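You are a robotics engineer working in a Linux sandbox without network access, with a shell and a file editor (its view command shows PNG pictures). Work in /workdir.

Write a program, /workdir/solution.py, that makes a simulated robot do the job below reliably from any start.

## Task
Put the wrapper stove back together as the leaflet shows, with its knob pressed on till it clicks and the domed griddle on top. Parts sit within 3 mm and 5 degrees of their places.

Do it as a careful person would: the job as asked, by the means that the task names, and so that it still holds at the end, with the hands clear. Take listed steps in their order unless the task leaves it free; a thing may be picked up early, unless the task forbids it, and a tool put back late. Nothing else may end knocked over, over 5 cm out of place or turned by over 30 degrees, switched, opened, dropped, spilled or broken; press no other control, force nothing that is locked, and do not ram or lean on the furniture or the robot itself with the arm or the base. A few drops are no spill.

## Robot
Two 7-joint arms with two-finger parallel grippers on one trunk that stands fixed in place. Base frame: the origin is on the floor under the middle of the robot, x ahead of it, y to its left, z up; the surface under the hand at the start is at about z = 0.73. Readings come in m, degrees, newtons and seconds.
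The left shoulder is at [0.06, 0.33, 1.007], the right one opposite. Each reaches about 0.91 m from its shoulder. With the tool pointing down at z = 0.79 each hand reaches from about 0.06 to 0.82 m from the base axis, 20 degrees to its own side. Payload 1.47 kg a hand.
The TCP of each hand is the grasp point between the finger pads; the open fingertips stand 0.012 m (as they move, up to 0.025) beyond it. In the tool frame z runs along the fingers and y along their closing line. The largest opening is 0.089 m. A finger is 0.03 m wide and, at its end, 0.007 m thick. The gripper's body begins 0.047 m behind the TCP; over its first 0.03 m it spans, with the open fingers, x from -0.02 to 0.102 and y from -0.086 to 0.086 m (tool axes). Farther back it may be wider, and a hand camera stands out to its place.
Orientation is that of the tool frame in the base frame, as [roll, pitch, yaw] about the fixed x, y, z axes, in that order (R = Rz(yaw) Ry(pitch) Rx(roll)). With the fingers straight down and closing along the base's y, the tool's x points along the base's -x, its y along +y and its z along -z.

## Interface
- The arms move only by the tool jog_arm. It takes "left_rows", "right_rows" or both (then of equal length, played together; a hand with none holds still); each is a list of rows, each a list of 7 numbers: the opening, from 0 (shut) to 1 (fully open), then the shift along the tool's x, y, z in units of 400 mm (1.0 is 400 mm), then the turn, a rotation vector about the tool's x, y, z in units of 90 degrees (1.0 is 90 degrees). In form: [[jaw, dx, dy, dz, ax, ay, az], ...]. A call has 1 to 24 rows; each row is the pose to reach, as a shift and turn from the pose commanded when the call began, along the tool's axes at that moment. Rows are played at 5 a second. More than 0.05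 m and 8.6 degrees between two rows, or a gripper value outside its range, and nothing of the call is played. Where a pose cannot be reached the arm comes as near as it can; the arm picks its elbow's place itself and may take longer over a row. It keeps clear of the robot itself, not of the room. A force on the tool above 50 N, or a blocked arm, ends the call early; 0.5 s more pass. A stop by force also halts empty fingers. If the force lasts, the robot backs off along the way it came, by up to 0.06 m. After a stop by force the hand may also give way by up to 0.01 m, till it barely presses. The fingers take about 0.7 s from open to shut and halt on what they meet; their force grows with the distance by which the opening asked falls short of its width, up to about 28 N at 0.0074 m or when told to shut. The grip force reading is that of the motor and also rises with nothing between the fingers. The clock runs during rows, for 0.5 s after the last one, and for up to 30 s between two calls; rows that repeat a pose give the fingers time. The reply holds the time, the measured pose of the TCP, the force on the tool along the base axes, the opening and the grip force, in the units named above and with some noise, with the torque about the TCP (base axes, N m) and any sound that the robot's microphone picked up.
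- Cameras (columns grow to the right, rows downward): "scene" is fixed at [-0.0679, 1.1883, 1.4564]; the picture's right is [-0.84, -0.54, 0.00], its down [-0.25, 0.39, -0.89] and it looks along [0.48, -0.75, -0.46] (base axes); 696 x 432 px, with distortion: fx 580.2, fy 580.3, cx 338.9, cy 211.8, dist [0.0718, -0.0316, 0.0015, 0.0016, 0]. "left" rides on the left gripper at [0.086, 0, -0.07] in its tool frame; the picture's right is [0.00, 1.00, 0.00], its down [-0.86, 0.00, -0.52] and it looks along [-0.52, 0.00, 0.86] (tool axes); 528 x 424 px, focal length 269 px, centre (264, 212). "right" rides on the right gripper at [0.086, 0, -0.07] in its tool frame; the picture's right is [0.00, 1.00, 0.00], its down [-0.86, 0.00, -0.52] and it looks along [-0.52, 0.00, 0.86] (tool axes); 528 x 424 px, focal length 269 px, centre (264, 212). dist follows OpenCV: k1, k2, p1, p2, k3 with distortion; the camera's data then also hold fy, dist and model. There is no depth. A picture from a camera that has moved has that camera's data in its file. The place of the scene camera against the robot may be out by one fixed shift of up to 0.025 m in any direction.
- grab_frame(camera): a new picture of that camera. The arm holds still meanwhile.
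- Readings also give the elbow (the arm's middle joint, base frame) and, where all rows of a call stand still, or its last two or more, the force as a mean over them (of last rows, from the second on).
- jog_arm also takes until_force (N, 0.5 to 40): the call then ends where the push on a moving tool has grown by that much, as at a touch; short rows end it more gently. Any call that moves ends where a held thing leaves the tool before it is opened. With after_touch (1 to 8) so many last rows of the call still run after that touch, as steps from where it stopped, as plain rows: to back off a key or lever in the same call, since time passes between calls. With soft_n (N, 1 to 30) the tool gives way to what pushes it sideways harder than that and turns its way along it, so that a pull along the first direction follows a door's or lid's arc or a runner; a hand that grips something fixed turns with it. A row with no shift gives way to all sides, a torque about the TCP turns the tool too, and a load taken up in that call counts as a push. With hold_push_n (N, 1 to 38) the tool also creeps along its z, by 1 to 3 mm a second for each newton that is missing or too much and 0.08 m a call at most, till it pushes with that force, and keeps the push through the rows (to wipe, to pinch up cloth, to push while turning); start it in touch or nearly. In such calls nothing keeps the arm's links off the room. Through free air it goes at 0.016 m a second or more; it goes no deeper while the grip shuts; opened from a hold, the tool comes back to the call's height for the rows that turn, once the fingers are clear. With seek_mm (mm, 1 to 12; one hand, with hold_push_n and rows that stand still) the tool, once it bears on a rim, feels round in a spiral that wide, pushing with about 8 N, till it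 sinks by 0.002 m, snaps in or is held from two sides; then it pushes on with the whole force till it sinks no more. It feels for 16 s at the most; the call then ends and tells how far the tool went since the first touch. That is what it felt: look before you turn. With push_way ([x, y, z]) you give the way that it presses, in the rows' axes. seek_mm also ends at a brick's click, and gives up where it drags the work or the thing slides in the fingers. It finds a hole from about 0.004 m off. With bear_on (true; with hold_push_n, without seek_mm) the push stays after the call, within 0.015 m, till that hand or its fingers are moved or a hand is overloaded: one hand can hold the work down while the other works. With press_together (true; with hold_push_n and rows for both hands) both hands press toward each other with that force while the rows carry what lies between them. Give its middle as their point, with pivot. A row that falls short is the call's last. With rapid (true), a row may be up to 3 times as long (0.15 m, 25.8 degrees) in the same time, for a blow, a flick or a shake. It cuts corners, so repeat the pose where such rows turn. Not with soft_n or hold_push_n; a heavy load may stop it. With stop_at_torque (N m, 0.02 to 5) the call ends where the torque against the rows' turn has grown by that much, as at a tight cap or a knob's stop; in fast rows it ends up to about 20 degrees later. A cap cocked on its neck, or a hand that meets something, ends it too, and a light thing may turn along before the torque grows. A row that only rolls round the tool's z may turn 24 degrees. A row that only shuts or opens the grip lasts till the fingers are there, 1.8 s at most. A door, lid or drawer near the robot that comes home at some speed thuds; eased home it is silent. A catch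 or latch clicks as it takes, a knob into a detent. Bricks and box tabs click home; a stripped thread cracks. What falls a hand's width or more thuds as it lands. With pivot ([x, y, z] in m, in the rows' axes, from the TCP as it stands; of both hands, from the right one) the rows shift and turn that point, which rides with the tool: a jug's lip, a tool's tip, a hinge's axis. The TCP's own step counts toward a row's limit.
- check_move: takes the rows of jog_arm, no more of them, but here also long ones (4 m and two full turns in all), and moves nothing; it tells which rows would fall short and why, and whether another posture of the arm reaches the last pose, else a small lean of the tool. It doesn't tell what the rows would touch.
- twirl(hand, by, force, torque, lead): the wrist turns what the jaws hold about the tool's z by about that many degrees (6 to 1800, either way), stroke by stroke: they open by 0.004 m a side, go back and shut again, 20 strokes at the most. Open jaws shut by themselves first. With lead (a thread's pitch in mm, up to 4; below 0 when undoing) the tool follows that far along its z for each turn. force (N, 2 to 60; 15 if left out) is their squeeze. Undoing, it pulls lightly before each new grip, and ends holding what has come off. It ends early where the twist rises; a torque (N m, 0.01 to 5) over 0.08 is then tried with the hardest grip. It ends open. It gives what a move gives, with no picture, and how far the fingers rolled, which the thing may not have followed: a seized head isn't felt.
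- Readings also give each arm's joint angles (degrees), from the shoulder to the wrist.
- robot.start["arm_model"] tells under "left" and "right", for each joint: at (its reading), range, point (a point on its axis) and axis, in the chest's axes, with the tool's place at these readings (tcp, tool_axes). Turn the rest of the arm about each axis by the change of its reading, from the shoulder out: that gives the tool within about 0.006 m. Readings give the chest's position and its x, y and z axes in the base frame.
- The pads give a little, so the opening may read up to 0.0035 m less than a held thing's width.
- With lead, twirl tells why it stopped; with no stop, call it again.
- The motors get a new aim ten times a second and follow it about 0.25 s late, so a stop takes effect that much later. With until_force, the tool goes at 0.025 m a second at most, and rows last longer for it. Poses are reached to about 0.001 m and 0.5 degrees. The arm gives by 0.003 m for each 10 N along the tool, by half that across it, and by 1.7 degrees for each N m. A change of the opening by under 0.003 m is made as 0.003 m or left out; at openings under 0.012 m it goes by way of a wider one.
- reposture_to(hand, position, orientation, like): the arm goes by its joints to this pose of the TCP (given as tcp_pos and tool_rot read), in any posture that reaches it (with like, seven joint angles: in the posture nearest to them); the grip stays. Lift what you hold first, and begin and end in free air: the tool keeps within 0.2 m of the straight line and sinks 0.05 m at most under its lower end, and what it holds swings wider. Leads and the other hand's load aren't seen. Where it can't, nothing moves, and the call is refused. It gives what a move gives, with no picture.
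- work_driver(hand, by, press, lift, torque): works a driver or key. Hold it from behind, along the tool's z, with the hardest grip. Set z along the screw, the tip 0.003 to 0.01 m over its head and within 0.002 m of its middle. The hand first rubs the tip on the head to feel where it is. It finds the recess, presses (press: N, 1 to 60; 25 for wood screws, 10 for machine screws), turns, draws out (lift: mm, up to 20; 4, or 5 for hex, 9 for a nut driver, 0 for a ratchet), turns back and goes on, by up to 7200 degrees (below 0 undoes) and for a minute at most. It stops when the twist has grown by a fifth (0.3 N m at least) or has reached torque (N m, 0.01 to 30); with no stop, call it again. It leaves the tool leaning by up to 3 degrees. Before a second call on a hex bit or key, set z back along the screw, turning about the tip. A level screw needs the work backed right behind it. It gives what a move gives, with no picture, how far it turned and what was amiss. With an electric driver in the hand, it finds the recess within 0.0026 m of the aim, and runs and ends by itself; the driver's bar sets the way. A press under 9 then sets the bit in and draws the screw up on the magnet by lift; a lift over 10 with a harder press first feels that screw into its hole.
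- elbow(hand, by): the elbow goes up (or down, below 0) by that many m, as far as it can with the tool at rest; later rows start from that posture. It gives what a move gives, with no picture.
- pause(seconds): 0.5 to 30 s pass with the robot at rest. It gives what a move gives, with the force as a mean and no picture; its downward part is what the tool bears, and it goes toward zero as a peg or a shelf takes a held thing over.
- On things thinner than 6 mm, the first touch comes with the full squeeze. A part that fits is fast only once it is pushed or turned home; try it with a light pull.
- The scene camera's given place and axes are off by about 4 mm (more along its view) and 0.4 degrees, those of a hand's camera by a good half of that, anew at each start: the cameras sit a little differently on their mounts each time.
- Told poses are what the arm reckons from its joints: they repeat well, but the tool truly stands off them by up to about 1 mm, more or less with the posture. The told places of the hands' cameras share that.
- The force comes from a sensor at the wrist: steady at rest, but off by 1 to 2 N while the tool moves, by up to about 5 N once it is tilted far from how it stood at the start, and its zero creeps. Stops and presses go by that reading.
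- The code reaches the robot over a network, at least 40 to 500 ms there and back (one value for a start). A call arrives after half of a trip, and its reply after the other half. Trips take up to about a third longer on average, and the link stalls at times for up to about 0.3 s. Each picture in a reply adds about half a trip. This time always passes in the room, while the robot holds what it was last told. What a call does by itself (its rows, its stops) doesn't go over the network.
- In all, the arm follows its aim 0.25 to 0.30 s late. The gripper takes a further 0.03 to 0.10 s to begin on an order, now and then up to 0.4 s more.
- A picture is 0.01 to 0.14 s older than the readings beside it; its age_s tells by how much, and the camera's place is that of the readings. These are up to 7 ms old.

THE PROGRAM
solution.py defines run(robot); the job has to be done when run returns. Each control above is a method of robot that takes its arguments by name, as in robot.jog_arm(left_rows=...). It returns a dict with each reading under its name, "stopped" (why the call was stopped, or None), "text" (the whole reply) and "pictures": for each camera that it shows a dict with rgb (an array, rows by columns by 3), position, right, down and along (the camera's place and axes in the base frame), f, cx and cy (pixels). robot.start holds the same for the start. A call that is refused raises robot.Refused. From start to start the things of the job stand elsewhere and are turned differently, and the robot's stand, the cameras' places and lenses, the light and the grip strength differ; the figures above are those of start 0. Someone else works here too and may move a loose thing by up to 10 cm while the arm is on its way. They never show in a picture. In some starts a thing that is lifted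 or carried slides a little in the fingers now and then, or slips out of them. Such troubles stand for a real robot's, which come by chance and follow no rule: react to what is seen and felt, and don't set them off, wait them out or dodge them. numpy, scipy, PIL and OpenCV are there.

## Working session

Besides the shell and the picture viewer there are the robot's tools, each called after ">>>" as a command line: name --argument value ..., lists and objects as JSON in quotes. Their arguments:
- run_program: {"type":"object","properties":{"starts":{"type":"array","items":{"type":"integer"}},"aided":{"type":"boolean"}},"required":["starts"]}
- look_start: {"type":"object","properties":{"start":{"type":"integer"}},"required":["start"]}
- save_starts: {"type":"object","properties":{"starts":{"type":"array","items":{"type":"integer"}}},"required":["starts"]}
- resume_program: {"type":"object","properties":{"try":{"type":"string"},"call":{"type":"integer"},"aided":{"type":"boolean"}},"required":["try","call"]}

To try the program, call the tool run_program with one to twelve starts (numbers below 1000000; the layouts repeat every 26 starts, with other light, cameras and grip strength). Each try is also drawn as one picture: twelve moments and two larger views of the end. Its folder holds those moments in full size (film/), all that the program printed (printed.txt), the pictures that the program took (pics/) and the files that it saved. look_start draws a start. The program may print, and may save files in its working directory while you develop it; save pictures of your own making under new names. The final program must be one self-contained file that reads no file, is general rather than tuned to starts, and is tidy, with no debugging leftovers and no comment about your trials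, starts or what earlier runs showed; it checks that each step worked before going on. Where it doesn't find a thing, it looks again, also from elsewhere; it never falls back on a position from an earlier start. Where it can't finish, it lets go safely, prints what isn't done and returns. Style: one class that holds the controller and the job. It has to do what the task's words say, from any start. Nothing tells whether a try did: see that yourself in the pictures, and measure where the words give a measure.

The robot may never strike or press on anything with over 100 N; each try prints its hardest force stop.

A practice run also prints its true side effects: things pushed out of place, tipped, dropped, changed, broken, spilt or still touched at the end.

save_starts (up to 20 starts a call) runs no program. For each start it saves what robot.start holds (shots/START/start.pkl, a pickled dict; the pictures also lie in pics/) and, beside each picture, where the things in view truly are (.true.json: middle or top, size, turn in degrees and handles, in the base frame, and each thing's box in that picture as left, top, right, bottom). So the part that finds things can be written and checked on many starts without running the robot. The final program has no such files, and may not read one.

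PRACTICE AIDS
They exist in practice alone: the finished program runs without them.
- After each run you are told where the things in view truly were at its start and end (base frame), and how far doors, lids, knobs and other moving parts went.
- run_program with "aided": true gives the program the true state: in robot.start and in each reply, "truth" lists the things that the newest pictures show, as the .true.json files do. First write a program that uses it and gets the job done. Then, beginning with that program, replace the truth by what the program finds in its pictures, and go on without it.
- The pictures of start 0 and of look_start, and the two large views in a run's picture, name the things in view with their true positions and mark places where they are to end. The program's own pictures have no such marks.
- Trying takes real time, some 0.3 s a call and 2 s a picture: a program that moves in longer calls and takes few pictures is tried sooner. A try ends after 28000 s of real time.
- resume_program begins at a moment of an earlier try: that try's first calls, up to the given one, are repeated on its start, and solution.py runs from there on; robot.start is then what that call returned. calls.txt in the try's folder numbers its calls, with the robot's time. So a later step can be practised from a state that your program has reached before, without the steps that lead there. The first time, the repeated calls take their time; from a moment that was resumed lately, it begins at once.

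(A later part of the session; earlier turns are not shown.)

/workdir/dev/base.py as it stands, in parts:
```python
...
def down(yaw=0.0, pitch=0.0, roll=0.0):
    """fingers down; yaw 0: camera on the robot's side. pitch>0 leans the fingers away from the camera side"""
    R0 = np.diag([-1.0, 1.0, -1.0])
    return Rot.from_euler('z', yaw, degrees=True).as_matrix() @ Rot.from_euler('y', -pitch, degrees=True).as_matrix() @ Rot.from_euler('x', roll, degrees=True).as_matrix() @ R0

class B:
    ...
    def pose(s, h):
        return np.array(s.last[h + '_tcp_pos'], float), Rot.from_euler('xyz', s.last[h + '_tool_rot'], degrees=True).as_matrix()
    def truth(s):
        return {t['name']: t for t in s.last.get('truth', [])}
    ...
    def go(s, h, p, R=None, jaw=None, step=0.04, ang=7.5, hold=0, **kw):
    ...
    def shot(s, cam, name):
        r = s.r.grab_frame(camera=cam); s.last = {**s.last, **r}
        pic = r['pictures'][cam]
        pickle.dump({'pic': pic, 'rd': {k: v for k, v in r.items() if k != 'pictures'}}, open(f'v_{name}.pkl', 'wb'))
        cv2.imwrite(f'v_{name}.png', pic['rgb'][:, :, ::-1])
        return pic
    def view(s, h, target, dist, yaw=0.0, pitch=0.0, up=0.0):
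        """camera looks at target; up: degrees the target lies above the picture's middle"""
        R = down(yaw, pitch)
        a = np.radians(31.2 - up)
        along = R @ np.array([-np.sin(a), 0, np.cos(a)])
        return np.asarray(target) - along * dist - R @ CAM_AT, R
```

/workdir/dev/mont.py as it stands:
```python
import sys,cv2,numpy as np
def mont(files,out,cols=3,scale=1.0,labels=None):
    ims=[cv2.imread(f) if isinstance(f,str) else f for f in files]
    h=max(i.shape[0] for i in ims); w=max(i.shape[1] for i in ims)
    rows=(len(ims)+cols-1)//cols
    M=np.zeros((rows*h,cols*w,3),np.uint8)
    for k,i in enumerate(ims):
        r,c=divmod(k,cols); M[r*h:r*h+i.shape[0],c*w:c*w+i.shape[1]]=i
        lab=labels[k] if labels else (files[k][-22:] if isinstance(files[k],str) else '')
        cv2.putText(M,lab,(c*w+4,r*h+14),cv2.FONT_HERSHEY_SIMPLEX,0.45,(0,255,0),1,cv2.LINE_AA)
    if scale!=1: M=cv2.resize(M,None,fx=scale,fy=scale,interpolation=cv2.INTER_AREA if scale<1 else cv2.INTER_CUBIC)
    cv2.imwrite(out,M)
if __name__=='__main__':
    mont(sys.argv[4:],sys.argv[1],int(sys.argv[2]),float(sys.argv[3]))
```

View /tmp/a.png

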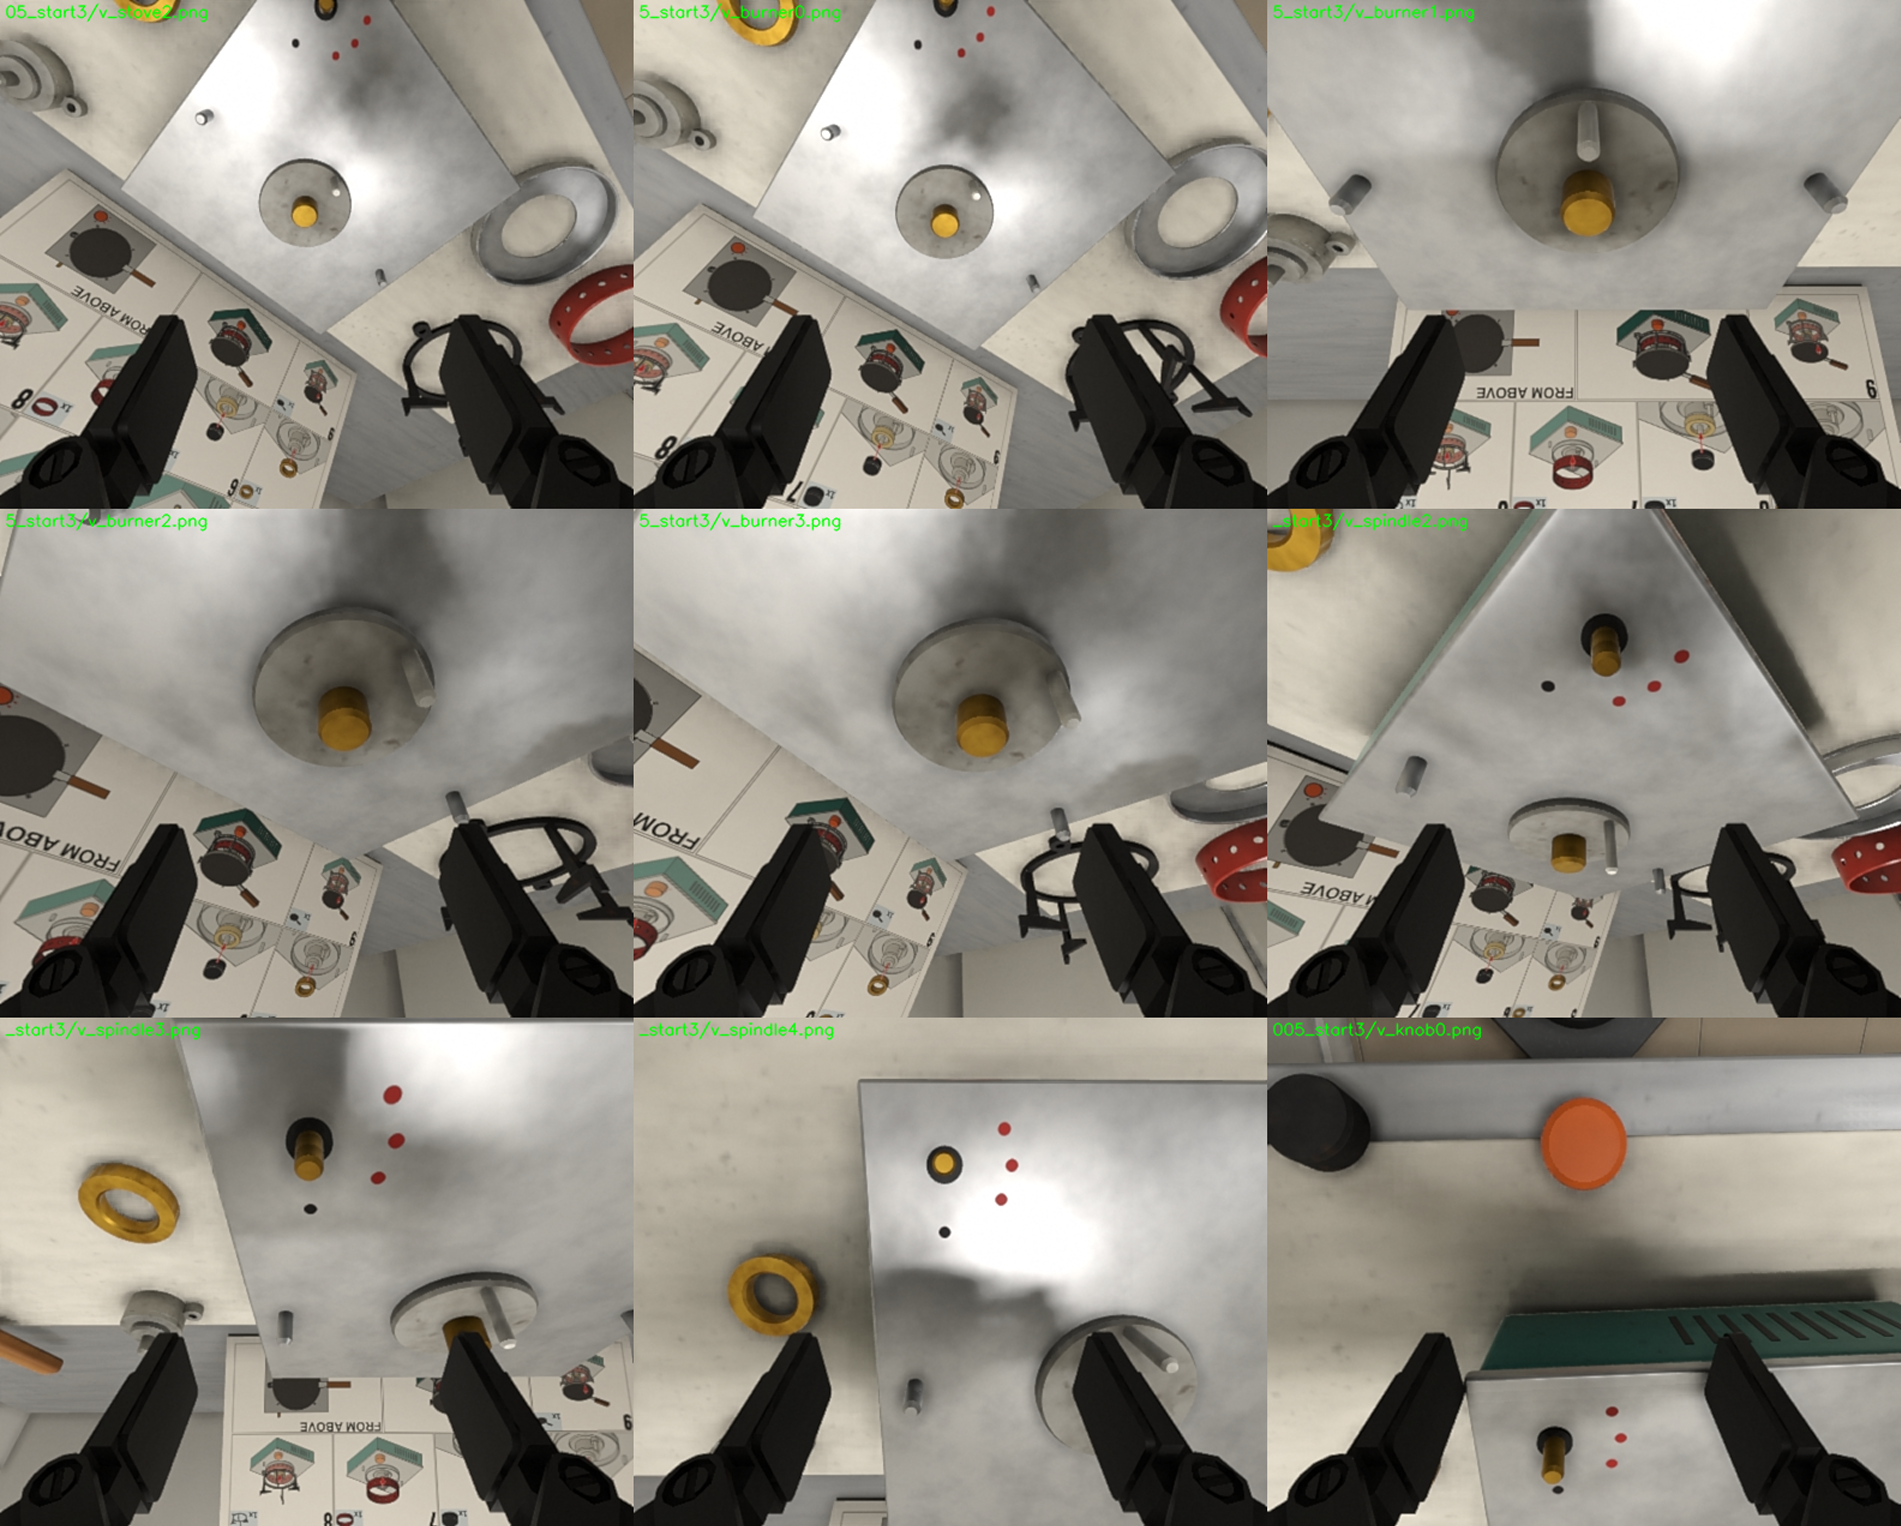

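View /tmp/b.png

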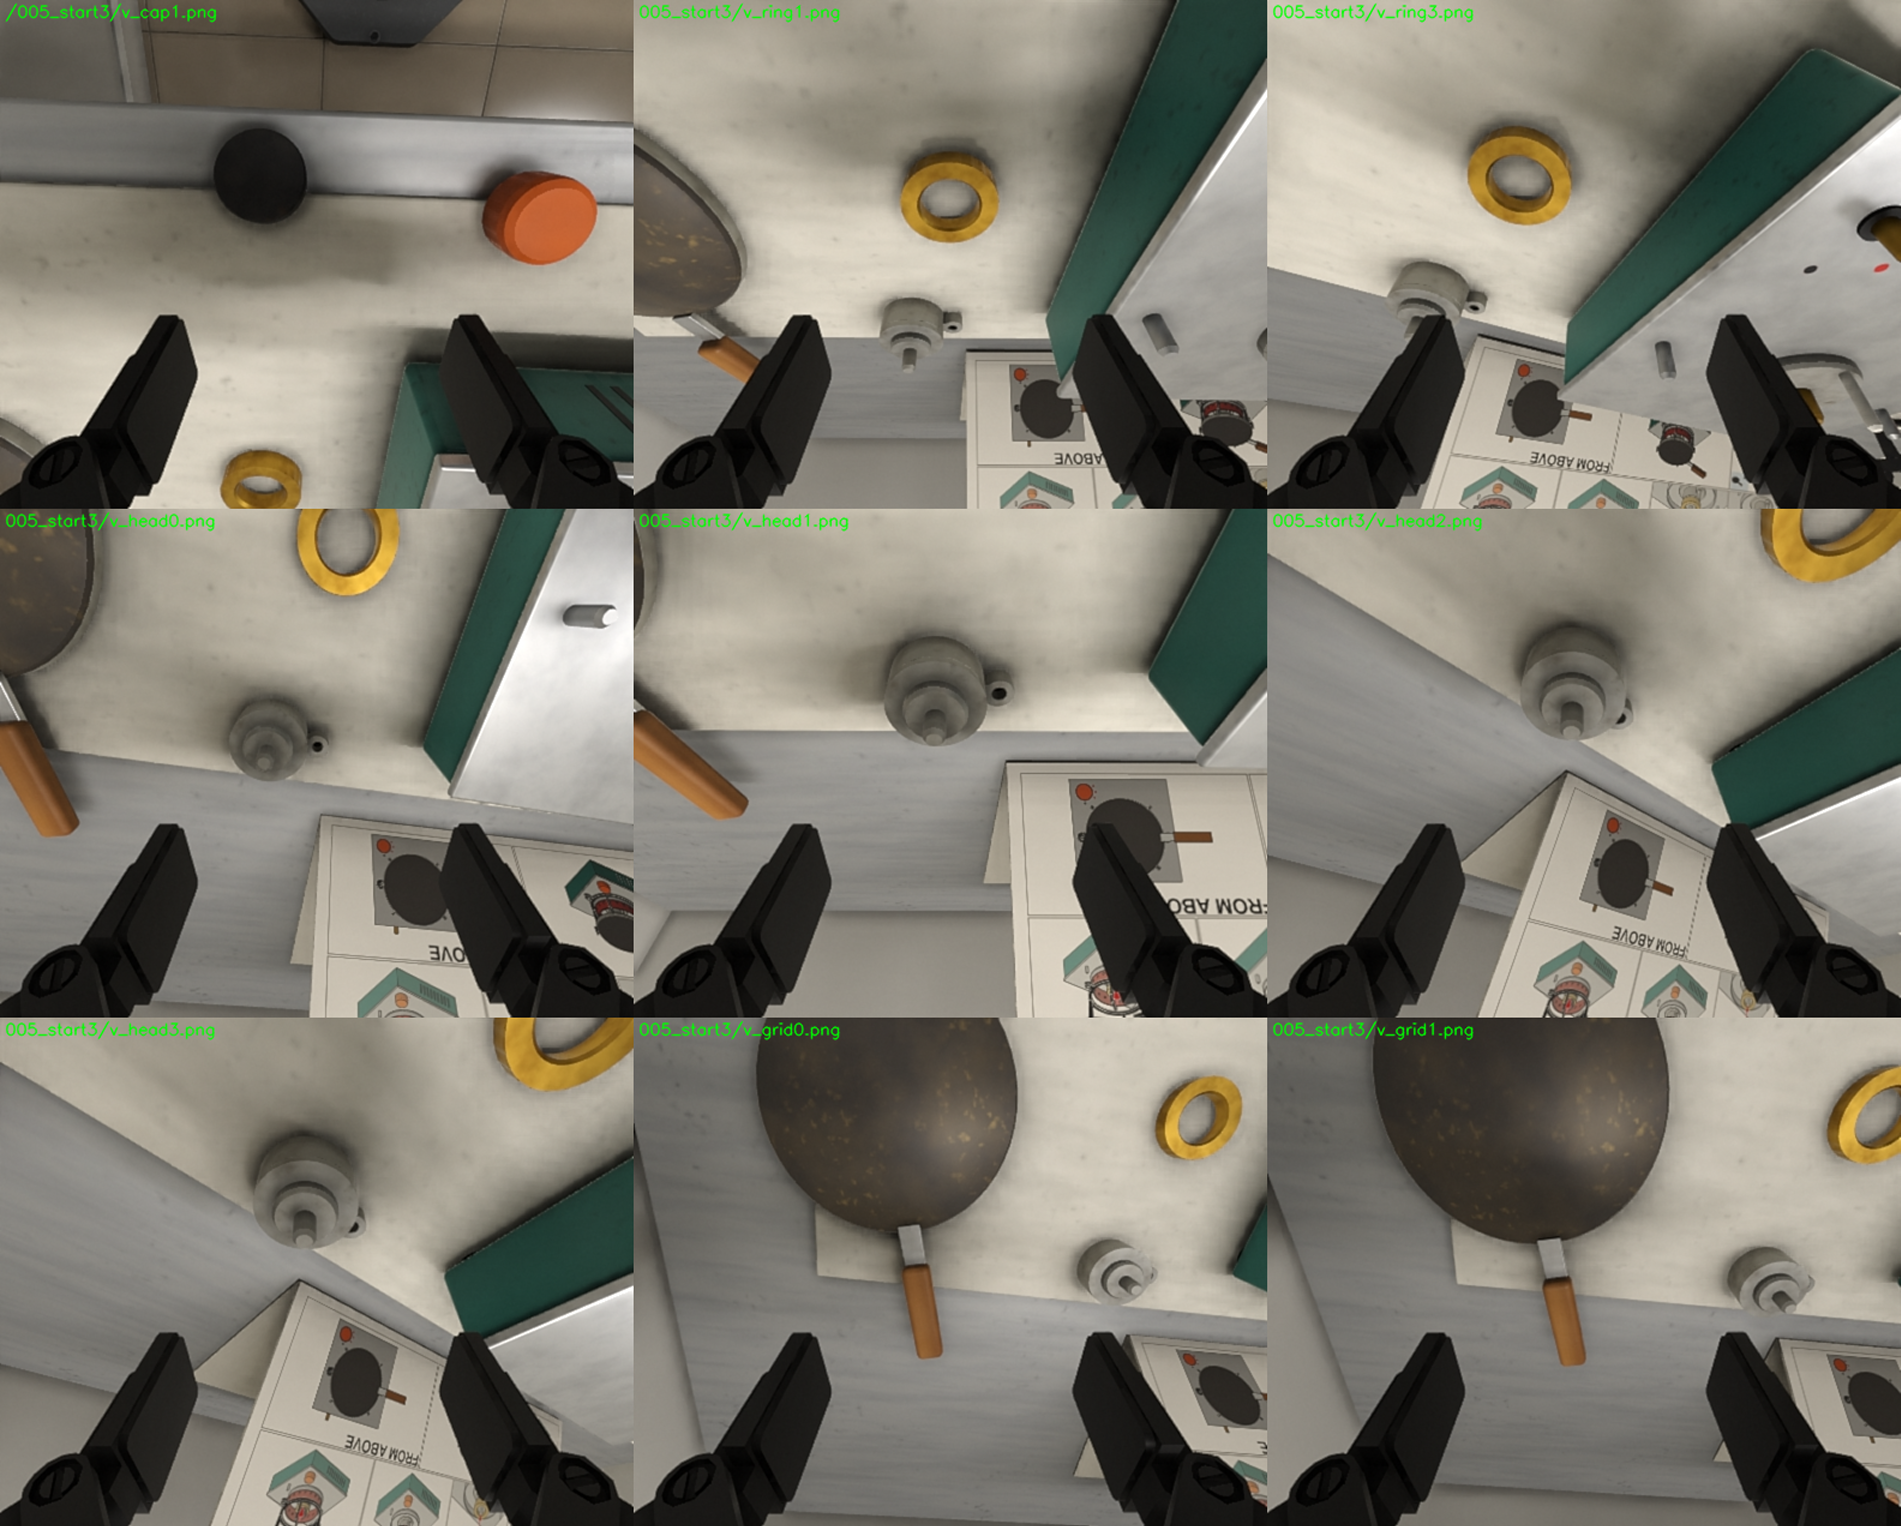

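View /tmp/c.png

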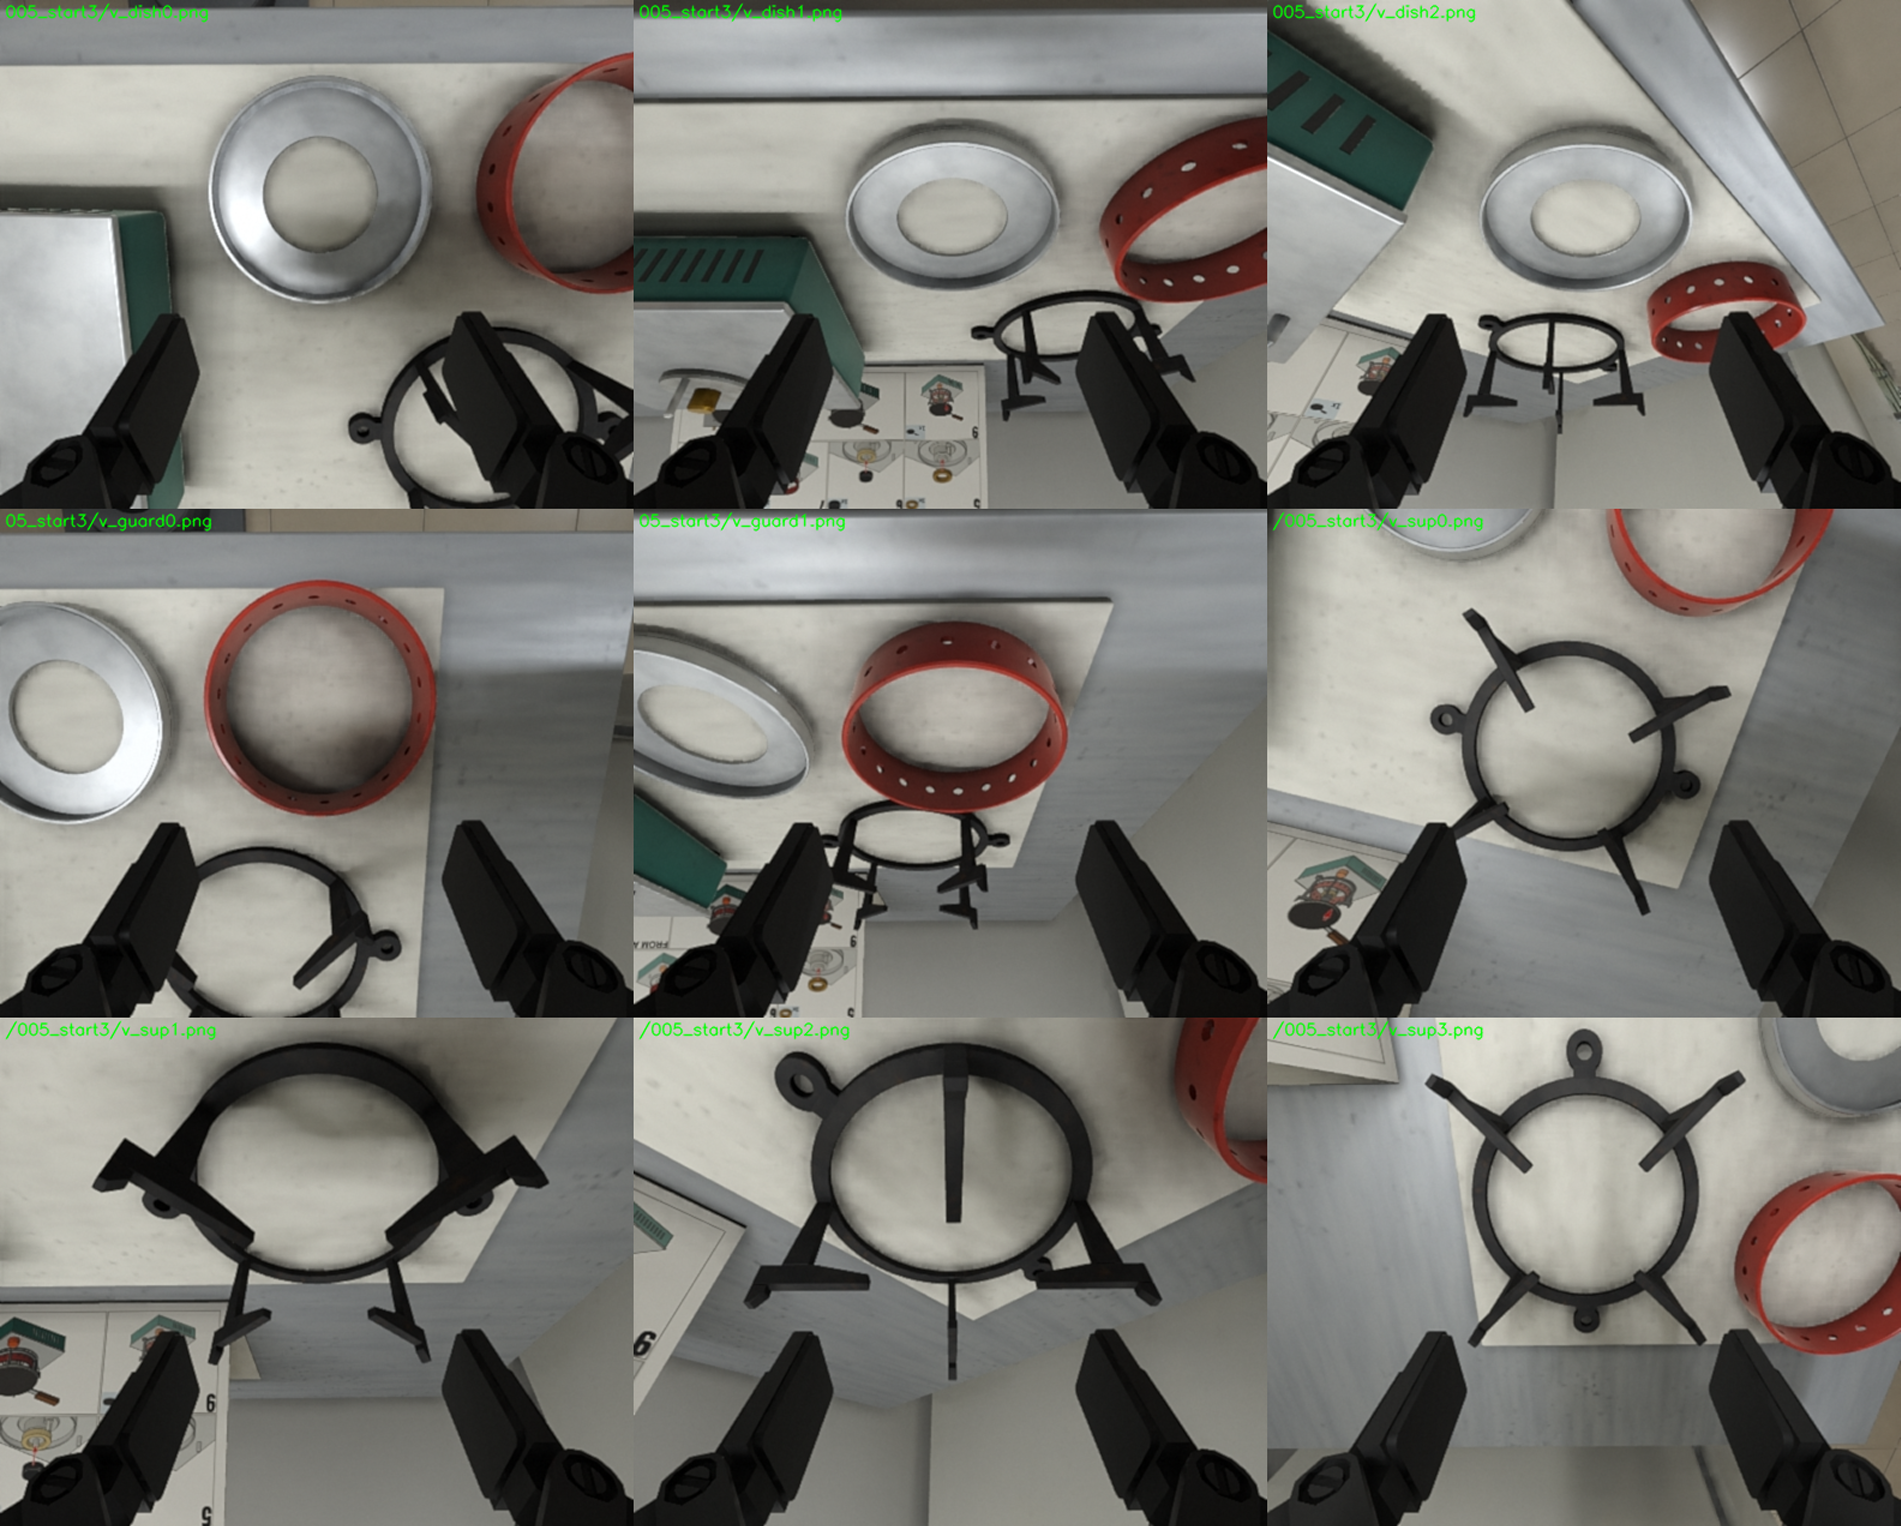

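```bash
cd /workdir; cat > dev/kin.py <<'E'
import numpy as np, pickle
from scipy.spatial.transform import Rotation as Rot
def rotv(v): return Rot.from_rotvec(v).as_matrix()
def fk(m,q):
    R=np.eye(3);t=np.zeros(3);P=[];A=[]
    for a,p,d in zip(np.array(m['axis']),np.array(m['point']),np.radians(np.array(q)-m['at'])):
        P.append(R@p+t);A.append(R@a)
        r=rotv(a/np.linalg.norm(a)*d); t=t+R@(p-r@p); R=R@r
    return R@m['tcp']+t,R@np.array(m['tool_axes']).T,np.array(P),np.array(A)
if __name__=='__main__':
    np.set_printoptions(precision=4,suppress=True)
    for s in (0,1,7,11):
        d=pickle.load(open(f'shots/{s}/start.pkl','rb'))
        for h in('left','right'):
            p,R,P,A=fk(d['arm_model'][h],np.zeros(7))
            print(s,h,p,R.round(3).tolist())
            if s==0: print(np.c_[P,A])
    for s in range(40):
        d=pickle.load(open(f'shots/{s}/start.pkl','rb'))
        print(s,d['left_tcp_pos'],d['left_tool_rot'],d['right_tcp_pos'],d['right_tool_rot'],d['chest position'][2],[ (c,p['rgb'].shape[:2],p['f'],p['cx'],p['cy'],'dist' in p) for c,p in d['pictures'].items() if c!='scene'],d['pictures']['scene']['position']) if s<12 or any('dist' in p or p['f']!=269 for c,p in d['pictures'].items() if c!='scene') else 0
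E
python3 dev/kin.py
cat > /tmp/l.py <<'E'
import sys; sys.path.insert(0,'dev')
import cv2,json,numpy as np,pickle
from mont import mont
ims=[];lab=[]
for s in range(26):
    d=pickle.load(open(f'shots/{s}/start.pkl','rb')); p=d['pictures']['scene']
    th={t['name']:t for c in('scene','left','right') for t in json.load(open(f'shots/{s}/pics/000_{c}.true.json'))['things']}
    c=np.array(th['stove body']['centre'] if 'stove body' in th else [0.678,-0.113,0])
    o=np.array([c[0]+0.262,c[1]+0.03,0.863]); u=np.array([0,-1,0.]); v=np.array([-0.42,0,-0.907])
    a,b=np.meshgrid(np.linspace(-.22,.22,270),np.linspace(-.16,.16,200))
    X=o+a[...,None]*u+b[...,None]*v-p['position']
    x=X@p['right']/(X@p['along'])*p['f']+p['cx'];y=X@p['down']/(X@p['along'])*p['f']+p['cy']
    ims.append(cv2.remap(p['rgb'][:,:,::-1].copy(),x.astype('f4'),y.astype('f4'),cv2.INTER_CUBIC));lab.append(str(s))
mont(ims,'/tmp/a.png',7,1,lab)
E
python3 /tmp/l.py
```

```text
0 left [-0.0409  0.3299  0.8823] [[-1.0, 0.0, 0.0], [-0.0, -1.0, -0.0], [0.0, -0.0, 1.0]]
[[ 0.06    0.33    0.      0.      0.     -1.    ]
 [ 0.06    0.33    0.     -0.0001  0.9999  0.    ]
 [ 0.06    0.33    0.293  -0.      0.0001 -1.    ]
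 [ 0.1125  0.3299  0.293  -0.0001  1.     -0.    ]
 [ 0.0351  0.33    0.6356 -0.0001 -0.     -1.    ]
 [ 0.0351  0.33    0.6356 -0.0002  1.     -0.    ]
 [-0.041   0.3299  0.7325 -0.      0.     -1.    ]]
0 right [-0.041  -0.3301  0.8822] [[-1.0, -0.0, -0.0], [0.0, -1.0, -0.0], [-0.0, -0.0, 1.0]]
[[ 0.06   -0.33    0.      0.      0.      1.    ]
 [ 0.06   -0.33    0.      0.0001  1.      0.    ]
 [ 0.06   -0.33    0.293  -0.0001 -0.      1.    ]
 [ 0.1125 -0.33    0.293   0.0001  1.0001  0.    ]
 [ 0.0349 -0.33    0.6354 -0.0001 -0.      1.    ]
 [ 0.0349 -0.33    0.6354  0.0001  1.      0.    ]
 [-0.0411 -0.33    0.7324 -0.0001 -0.      1.    ]]
1 left [-0.0409  0.33    0.8823] [[-1.0, -0.0, -0.0], [0.0, -1.0, 0.0], [-0.0, 0.0, 1.0]]
1 right [-0.041  -0.33    0.8824] [[-1.0, 0.0, -0.0], [-0.0, -1.0, -0.0], [0.0, -0.0, 1.0]]
7 left [-0.041   0.33    0.8823] [[-1.0, 0.0, -0.0], [-0.0, -1.0, 0.0], [-0.0, 0.0, 1.0]]
7 right [-0.041  -0.3298  0.8823] [[-1.0, -0.0, -0.0], [0.0, -1.0, 0.0], [-0.0, 0.0, 1.0]]
11 left [-0.041   0.3299  0.8823] [[-1.0, -0.0, -0.0], [0.0, -1.0, -0.0], [-0.0, -0.0, 1.0]]
11 right [-0.0411 -0.3299  0.8822] [[-1.0, -0.0, -0.0], [0.0, -1.0, -0.0], [-0.0, -0.0, 1.0]]
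0 [0.4242, 0.1852, 1.0139] [-180.0, 0.0, -180.0] [0.3791, -0.0996, 1.087] [-179.9, -0.2, -179.9] 1.007 [('right', (424, 528), 269.0, 264.0, 212.0, False), ('left', (424, 528), 269.0, 264.0, 212.0, False)] [-0.0679  1.1883  1.4564]
1 [0.4394, 0.1431, 1.0431] [180.0, 0.0, 179.9] [0.4129, -0.2085, 1.0737] [-179.9, 0.1, -179.9] 1.0071 [('right', (424, 528), 269.0, 264.0, 212.0, False), ('left', (424, 528), 269.0, 264.0, 212.0, False)] [-0.0674  0.3836  2.043 ]
2 [0.3785, 0.0981, 1.0753] [-180.0, 0.0, -180.0] [0.4063, -0.2216, 1.0948] [180.0, 0.0, -180.0] 1.0069 [('right', (424, 528), 269.0, 264.0, 212.0, False), ('left', (424, 528), 269.0, 264.0, 212.0, False)] [-0.0009  0.9756  1.7558]
3 [0.4, 0.2325, 1.0476] [-180.0, 0.0, 179.9] [0.3754, -0.1115, 1.1061] [-180.0, 0.0, 180.0] 1.007 [('right', (424, 528), 269.0, 264.0, 212.0, False), ('left', (424, 528), 269.0, 264.0, 212.0, False)] [0.2111 0.7934 1.4582]
4 [0.3734, 0.1182, 1.1097] [-180.0, 0.0, 180.0] [0.3477, -0.1807, 1.1096] [180.0, 0.0, 180.0] 1.0071 [('right', (424, 528), 269.0, 264.0, 212.0, False), ('left', (424, 528), 269.0, 264.0, 212.0, False)] [0.1594 0.7069 1.4689]
5 [0.4623, 0.0092, 1.0744] [-180.0, 0.0, 179.9] [0.4598, -0.422, 1.0103] [-180.0, 0.0, -180.0] 1.007 [('right', (424, 528), 269.0, 264.0, 212.0, False), ('left', (424, 528), 269.0, 264.0, 212.0, False)] [0.2361 0.6411 1.5254]
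6 [0.4394, 0.146, 1.0481] [-180.0, 0.1, -180.0] [0.4292, -0.1731, 1.0721] [-180.0, 0.1, -180.0] 1.007 [('right', (424, 528), 269.0, 264.0, 212.0, False), ('left', (424, 528), 269.0, 264.0, 212.0, False)] [0.0631 0.2955 2.1597]
7 [0.4552, 0.0827, 1.0294] [-180.0, 0.0, 180.0] [0.2451, -0.5581, 1.0531] [-180.0, 0.0, -180.0] 1.0069 [('right', (424, 528), 269.0, 264.0, 212.0, False), ('left', (424, 528), 269.0, 264.0, 212.0, False)] [ 0.2481 -0.264   1.9657]
8 [0.3717, 0.1226, 1.0895] [-180.0, 0.0, -180.0] [0.3589, -0.1566, 1.0909] [-179.9, -0.1, 179.9] 1.007 [('right', (424, 528), 269.0, 264.0, 212.0, False), ('left', (424, 528), 269.0, 264.0, 212.0, False)] [0.0552 0.2531 2.2558]
9 [0.3839, 0.0776, 1.0993] [179.9, 0.1, 179.9] [0.4335, -0.3117, 1.0321] [-180.0, 0.0, 179.9] 1.0068 [('right', (424, 528), 269.0, 264.0, 212.0, False), ('left', (424, 528), 269.0, 264.0, 212.0, False)] [0.2172 0.551  1.5732]
10 [0.3882, 0.0531, 1.1012] [-179.8, 0.1, -179.9] [0.4328, -0.3127, 1.0472] [-180.0, 0.0, 180.0] 1.0069 [('right', (424, 528), 269.0, 264.0, 212.0, False), ('left', (424, 528), 269.0, 264.0, 212.0, False)] [0.1369 0.597  1.541 ]
11 [0.3559, 0.1636, 1.0899] [-180.0, 0.0, 180.0] [0.4347, -0.1586, 1.0396] [-180.0, 0.0, -180.0] 1.007 [('right', (424, 528), 269.0, 264.0, 212.0, False), ('left', (424, 528), 269.0, 264.0, 212.0, False)] [0.2667 0.634  1.6681]
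```

View /tmp/a.png

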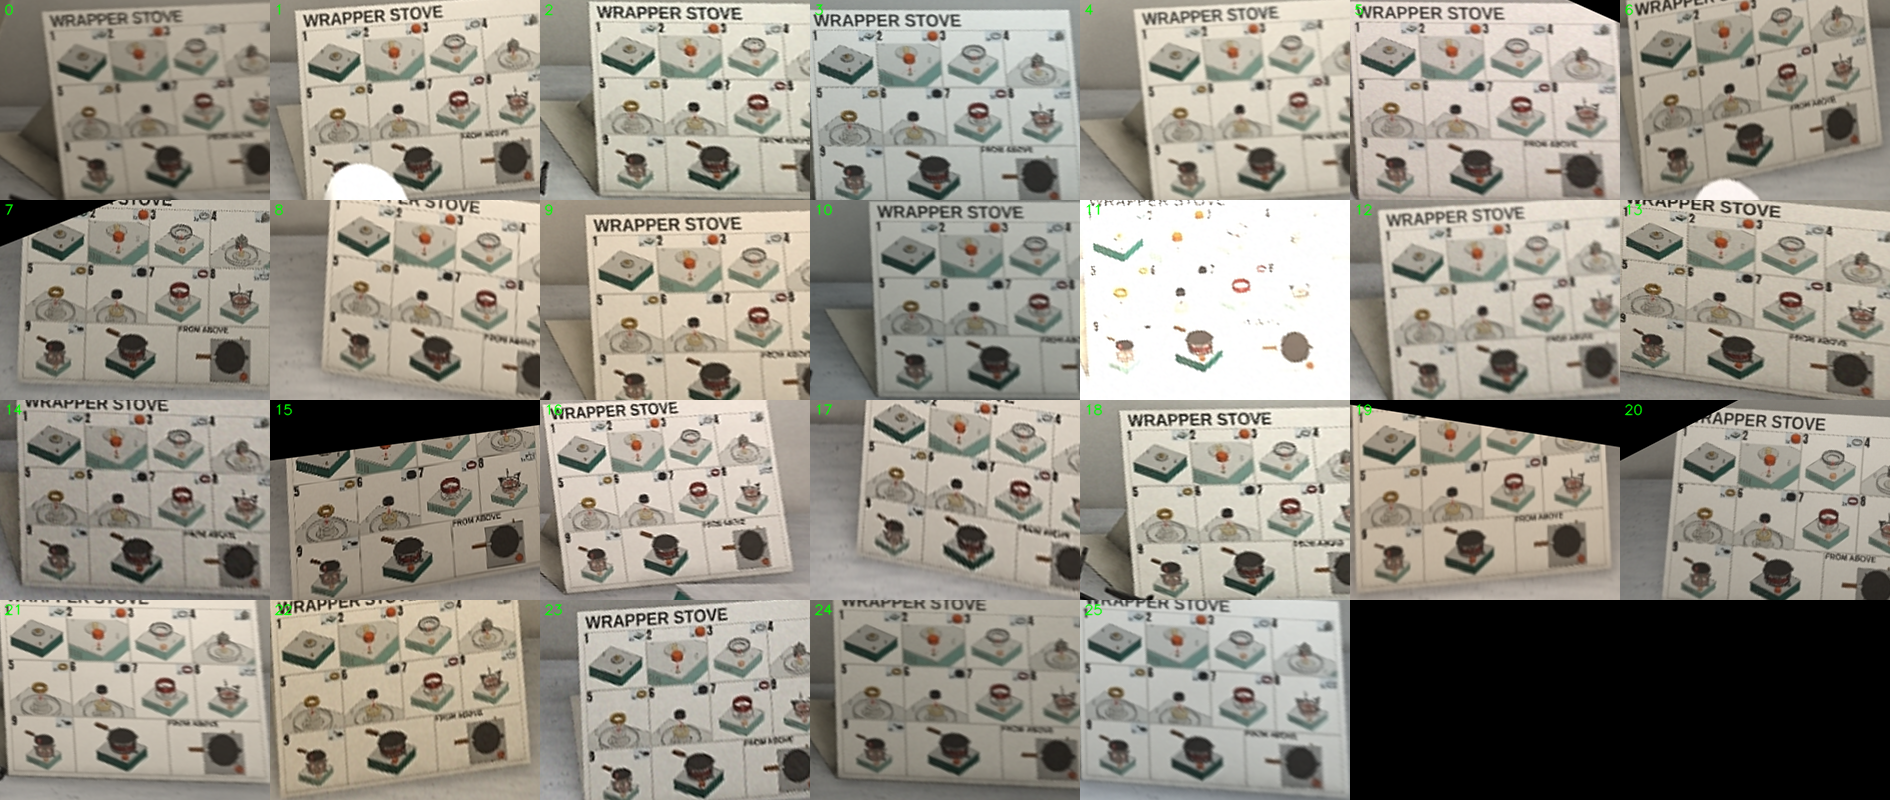

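```bash
cd /workdir; cat >> dev/base.py <<'E'

SH = {'left': np.array([0.06, 0.33, 1.007]), 'right': np.array([0.06, -0.33, 1.007])}
LU, AU = np.hypot(0.0525, 0.293), np.arctan2(0.0525, 0.293)
LF, AF = np.hypot(0.0775, 0.3425), np.arctan2(0.0775, 0.3425)
def unit(v): return v / np.linalg.norm(v)
def ik(h, p, R):
    z = R[:, 2]; d = p - 0.2468 * z - SH[h]
    u = unit(d - (d @ z) * z)
    for _ in range(8):
        w = d - 0.076 * u
        az = np.arctan2(w[1], w[0]); L = np.linalg.norm(w); Lc = min(L, LU + LF - 1e-6)
        down_ = np.arccos(w[2] / L)
        a = np.arccos((LU**2 + Lc**2 - LF**2) / (2 * LU * Lc)); b = np.arccos((LF**2 + Lc**2 - LU**2) / (2 * LF * Lc))
        q2 = down_ - a - AU; fo = down_ + b + AF
        f = np.array([np.sin(fo) * np.cos(az), np.sin(fo) * np.sin(az), np.cos(fo)])
        u = unit(f - (f @ z) * z)
    n = np.array([-np.sin(az), np.cos(az), 0]); a6 = unit(np.cross(f, z))
    q5 = np.arctan2(np.cross(n, a6) @ f, n @ a6); q7 = np.arctan2(np.cross(u, R[:, 0]) @ z, u @ R[:, 0])
    s = -1 if h == 'left' else 1
    return np.degrees([s * az, q2, 0, fo - q2, s * q5, np.arccos(f @ z), s * q7]), LU + LF - L

def hop(s, h, p, R):
    p = np.asarray(p, float)
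    q, slack = ik(h, p, R)
    if slack < 0.005 or abs(q[6]) > 174:
        print('UNREACH', h, p.round(3), slack, q.round()); return None
    try:
        s.last = s.r.reposture_to(hand=h, position=[float(v) for v in p], orientation=[float(v) for v in Rot.from_matrix(R).as_euler('xyz', degrees=True)], like=[float(v) for v in q])
    except s.r.Refused as e:
        print('REFUSED', e); return None
    s.cmd[h] = (p, R)
    if s.last['stopped']: print('STOP', s.last['stopped']); s.cmd[h] = s.pose(h)
    return s.last
B.hop = hop
def note(s, h, tag=''):
    pm, Rm = s.pose(h); q, sl = ik(h, pm, Rm)
    print(tag, 't', s.last['t'], 'err', ((pm - s.cmd[h][0]) * 1e3).round(1), np.degrees(Rot.from_matrix(Rm @ s.cmd[h][1].T).as_rotvec()).round(2), 'q', s.last[h + '_joint angles'], 'ik', q.round(), round(sl, 3), 'F', s.last[h + '_contact_force'])
B.note = note
E
cat > dev/x3.py <<'E'
np.set_printoptions(suppress=True, linewidth=200)
def run(robot):
    b = B(robot)
    T = b.truth()
    st = np.array(T['stove body']['centre'])
    def lowest(p, R):
        return min((p + R @ np.array(c))[2] for c in [(0.015, 0.05, 0.014), (-0.015, 0.05, 0.014), (0.102, 0.086, -0.047), (-0.02, 0.086, -0.047)])
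    def tour(h, name, c, views, zmin):
        for k, (d, yaw, pitch, up) in enumerate(views):
            p, R = b.view(h, c, d, yaw, pitch, up)
            while lowest(p, R) < zmin:
                d += 0.005; p, R = b.view(h, c, d, yaw, pitch, up)
            hi = p.copy(); hi[2] = max(p[2], 0.93)
            if ik(h, hi, R)[1] < 0.005 or abs(ik(h, p, R)[0][6]) > 172: print('skip', name, k, ik(h, hi, R)); continue
            cur = b.cmd[h][0].copy()
            if cur[2] < 0.925: cur[2] = 0.93; b.go(h, cur)
            if b.hop(h, hi, R) is None: continue
            b.note(h, f'{name}{k} hop')
            b.go(h, p, R, hold=2); b.note(h, f'{name}{k} go ')
            b.shot(h, f'{name}{k}')
    b.hop('left', [0.33, 0.42, 1.0], down(60)); b.note('left')
    tour('right', 'stoveR', [st[0], st[1], 0.80], [(0.24, 0, -15, 10), (0.24, -90, -15, 10), (0.22, -160, -15, 10), (0.24, 100, -10, 10)], 0.85)
    tour('right', 'burner', [st[0] + 0.022, st[1], 0.81], [(0.12, 15, -10, 10), (0.12, 0, 25, 5), (0.12, 70, 25, 5), (0.12, -70, 10, 5), (0.12, -150, -20, 10)], 0.845)
    tour('right', 'spindle', [st[0] - 0.08, st[1] - 0.075, 0.81], [(0.10, 0, -10, 15), (0.10, 90, 30, 15), (0.10, 0, 30, 15), (0.10, -120, -10, 15)], 0.845)
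    tour('right', 'side', [st[0] - 0.05, st[1] - 0.05, 0.79], [(0.25, 55, 45, 10)], 0.845)
    tour('right', 'head', T['burner head']['centre'], [(0.12, 0, -20, 10), (0.12, 0, 35, 15), (0.12, 80, 35, 15), (0.12, -70, 25, 15)], 0.815)
    tour('right', 'ring', T['brass flame ring']['centre'], [(0.12, 0, -20, 10), (0.12, -10, 25, 15), (0.12, -80, 0, 15)], 0.805)
    tour('right', 'knob', T['gas knob']['centre'], [(0.12, -20, -20, 10), (0.12, -20, 30, 15), (0.12, -100, 20, 15)], 0.785)
    tour('right', 'grid', T['domed wrapper griddle']['centre'], [(0.25, -30, -20, 10), (0.2, -30, 30, 10), (0.2, -80, 25, 10), (0.22, -160, 10, 10)], 0.80)
    b.go('right', [*b.cmd['right'][0][:2], 0.95])
    b.hop('right', [0.33, -0.36, 1.0], down(-60))
    tour('left', 'stoveL', [st[0], st[1], 0.80], [(0.24, 0, -15, 10), (0.24, 90, -15, 10), (0.22, 160, -15, 10), (0.2, -90, 10, 10)], 0.85)
    tour('left', 'sup', T['pan support']['centre'], [(0.22, 10, -20, 10), (0.18, 45, 30, 5), (0.18, -45, 30, 5), (0.22, 100, -20, 10), (0.2, -90, 20, 10)], 0.84)
    tour('left', 'dish', T['drip dish']['centre'], [(0.16, 10, -20, 10), (0.15, 10, 25, 10), (0.15, -90, 20, 10), (0.16, 120, -20, 10)], 0.83)
    tour('left', 'guard', T['red wind guard']['centre'], [(0.16, 30, -20, 10), (0.15, 30, 25, 10), (0.15, -60, 20, 10)], 0.83)
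    b.go('left', [*b.cmd['left'][0][:2], 0.95])
    b.hop('left', [0.40, 0.12, 0.97], down(0))
    p, R = b.view('right', [0.40, 0.12, 1.02], 0.22, 60, 50, 10)
    b.hop('right', p, R); b.note('right')
    for k, (yaw, jaw) in enumerate(((0, 1), (60, 1), (60, 0.45), (60, 0.0), (150, 0.45))):
        b.go('left', [0.40, 0.12, 0.97], down(yaw), jaw=jaw, hold=4); b.note('left')
        b.shot('right', f'hand{k}'); b.shot('left', f'own{k}')
        print(b.last['left_grip_width'], b.last['left_grip_force'], b.last['left_tcp_pos'], b.last['left_tool_rot'])
E
cat dev/base.py dev/x3.py > solution.py; python3 - <<'E'
import sys; sys.path.insert(0,'dev')
from base import *; import kin
d=pickle.load(open('shots/0/start.pkl','rb'))
for h in SH:
  for yaw,pitch,roll in((0,0,0),(70,20,10),(-130,-20,-15)):
    p=np.array([0.6,0.05,0.85]);R=down(yaw,pitch,roll);q,sl=ik(h,p,R)
    P,RR,_,_=kin.fk(d['arm_model'][h],q); print(q.round(),sl,(P+[0,0,1.007]-p).round(4),np.abs(RR-R).max().round(4))
E
```

```text
[  27.   33.    0.   91.    0.   56. -153.] 0.10902697974545972 [ 0.0001 -0.     -0.    ] 0.0001
[ 34.  47.   0.  68. -17.  81. -70.] 0.04882516719686225 [ 0.0001  0.     -0.    ] 0.0001
[ 35.  45.   0.  71. -21.  79.  95.] 0.05583615476015136 [ 0.     -0.     -0.0001] 0.0001
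[  35.   45.    0.   72.    0.   64. -145.] 0.0576618845073803 [ 0.0001 -0.0001  0.0001] 0.0001
[ 30.  38.   0.  86.  27.  50. 121.] 0.09546689429049937 [ 0.     -0.0001  0.0001] 0.0001
[ 30.  36.   0.  92.  31.  43. -44.] 0.11257240236627442 [ 0.     -0.0002  0.0001] 0.0002
```

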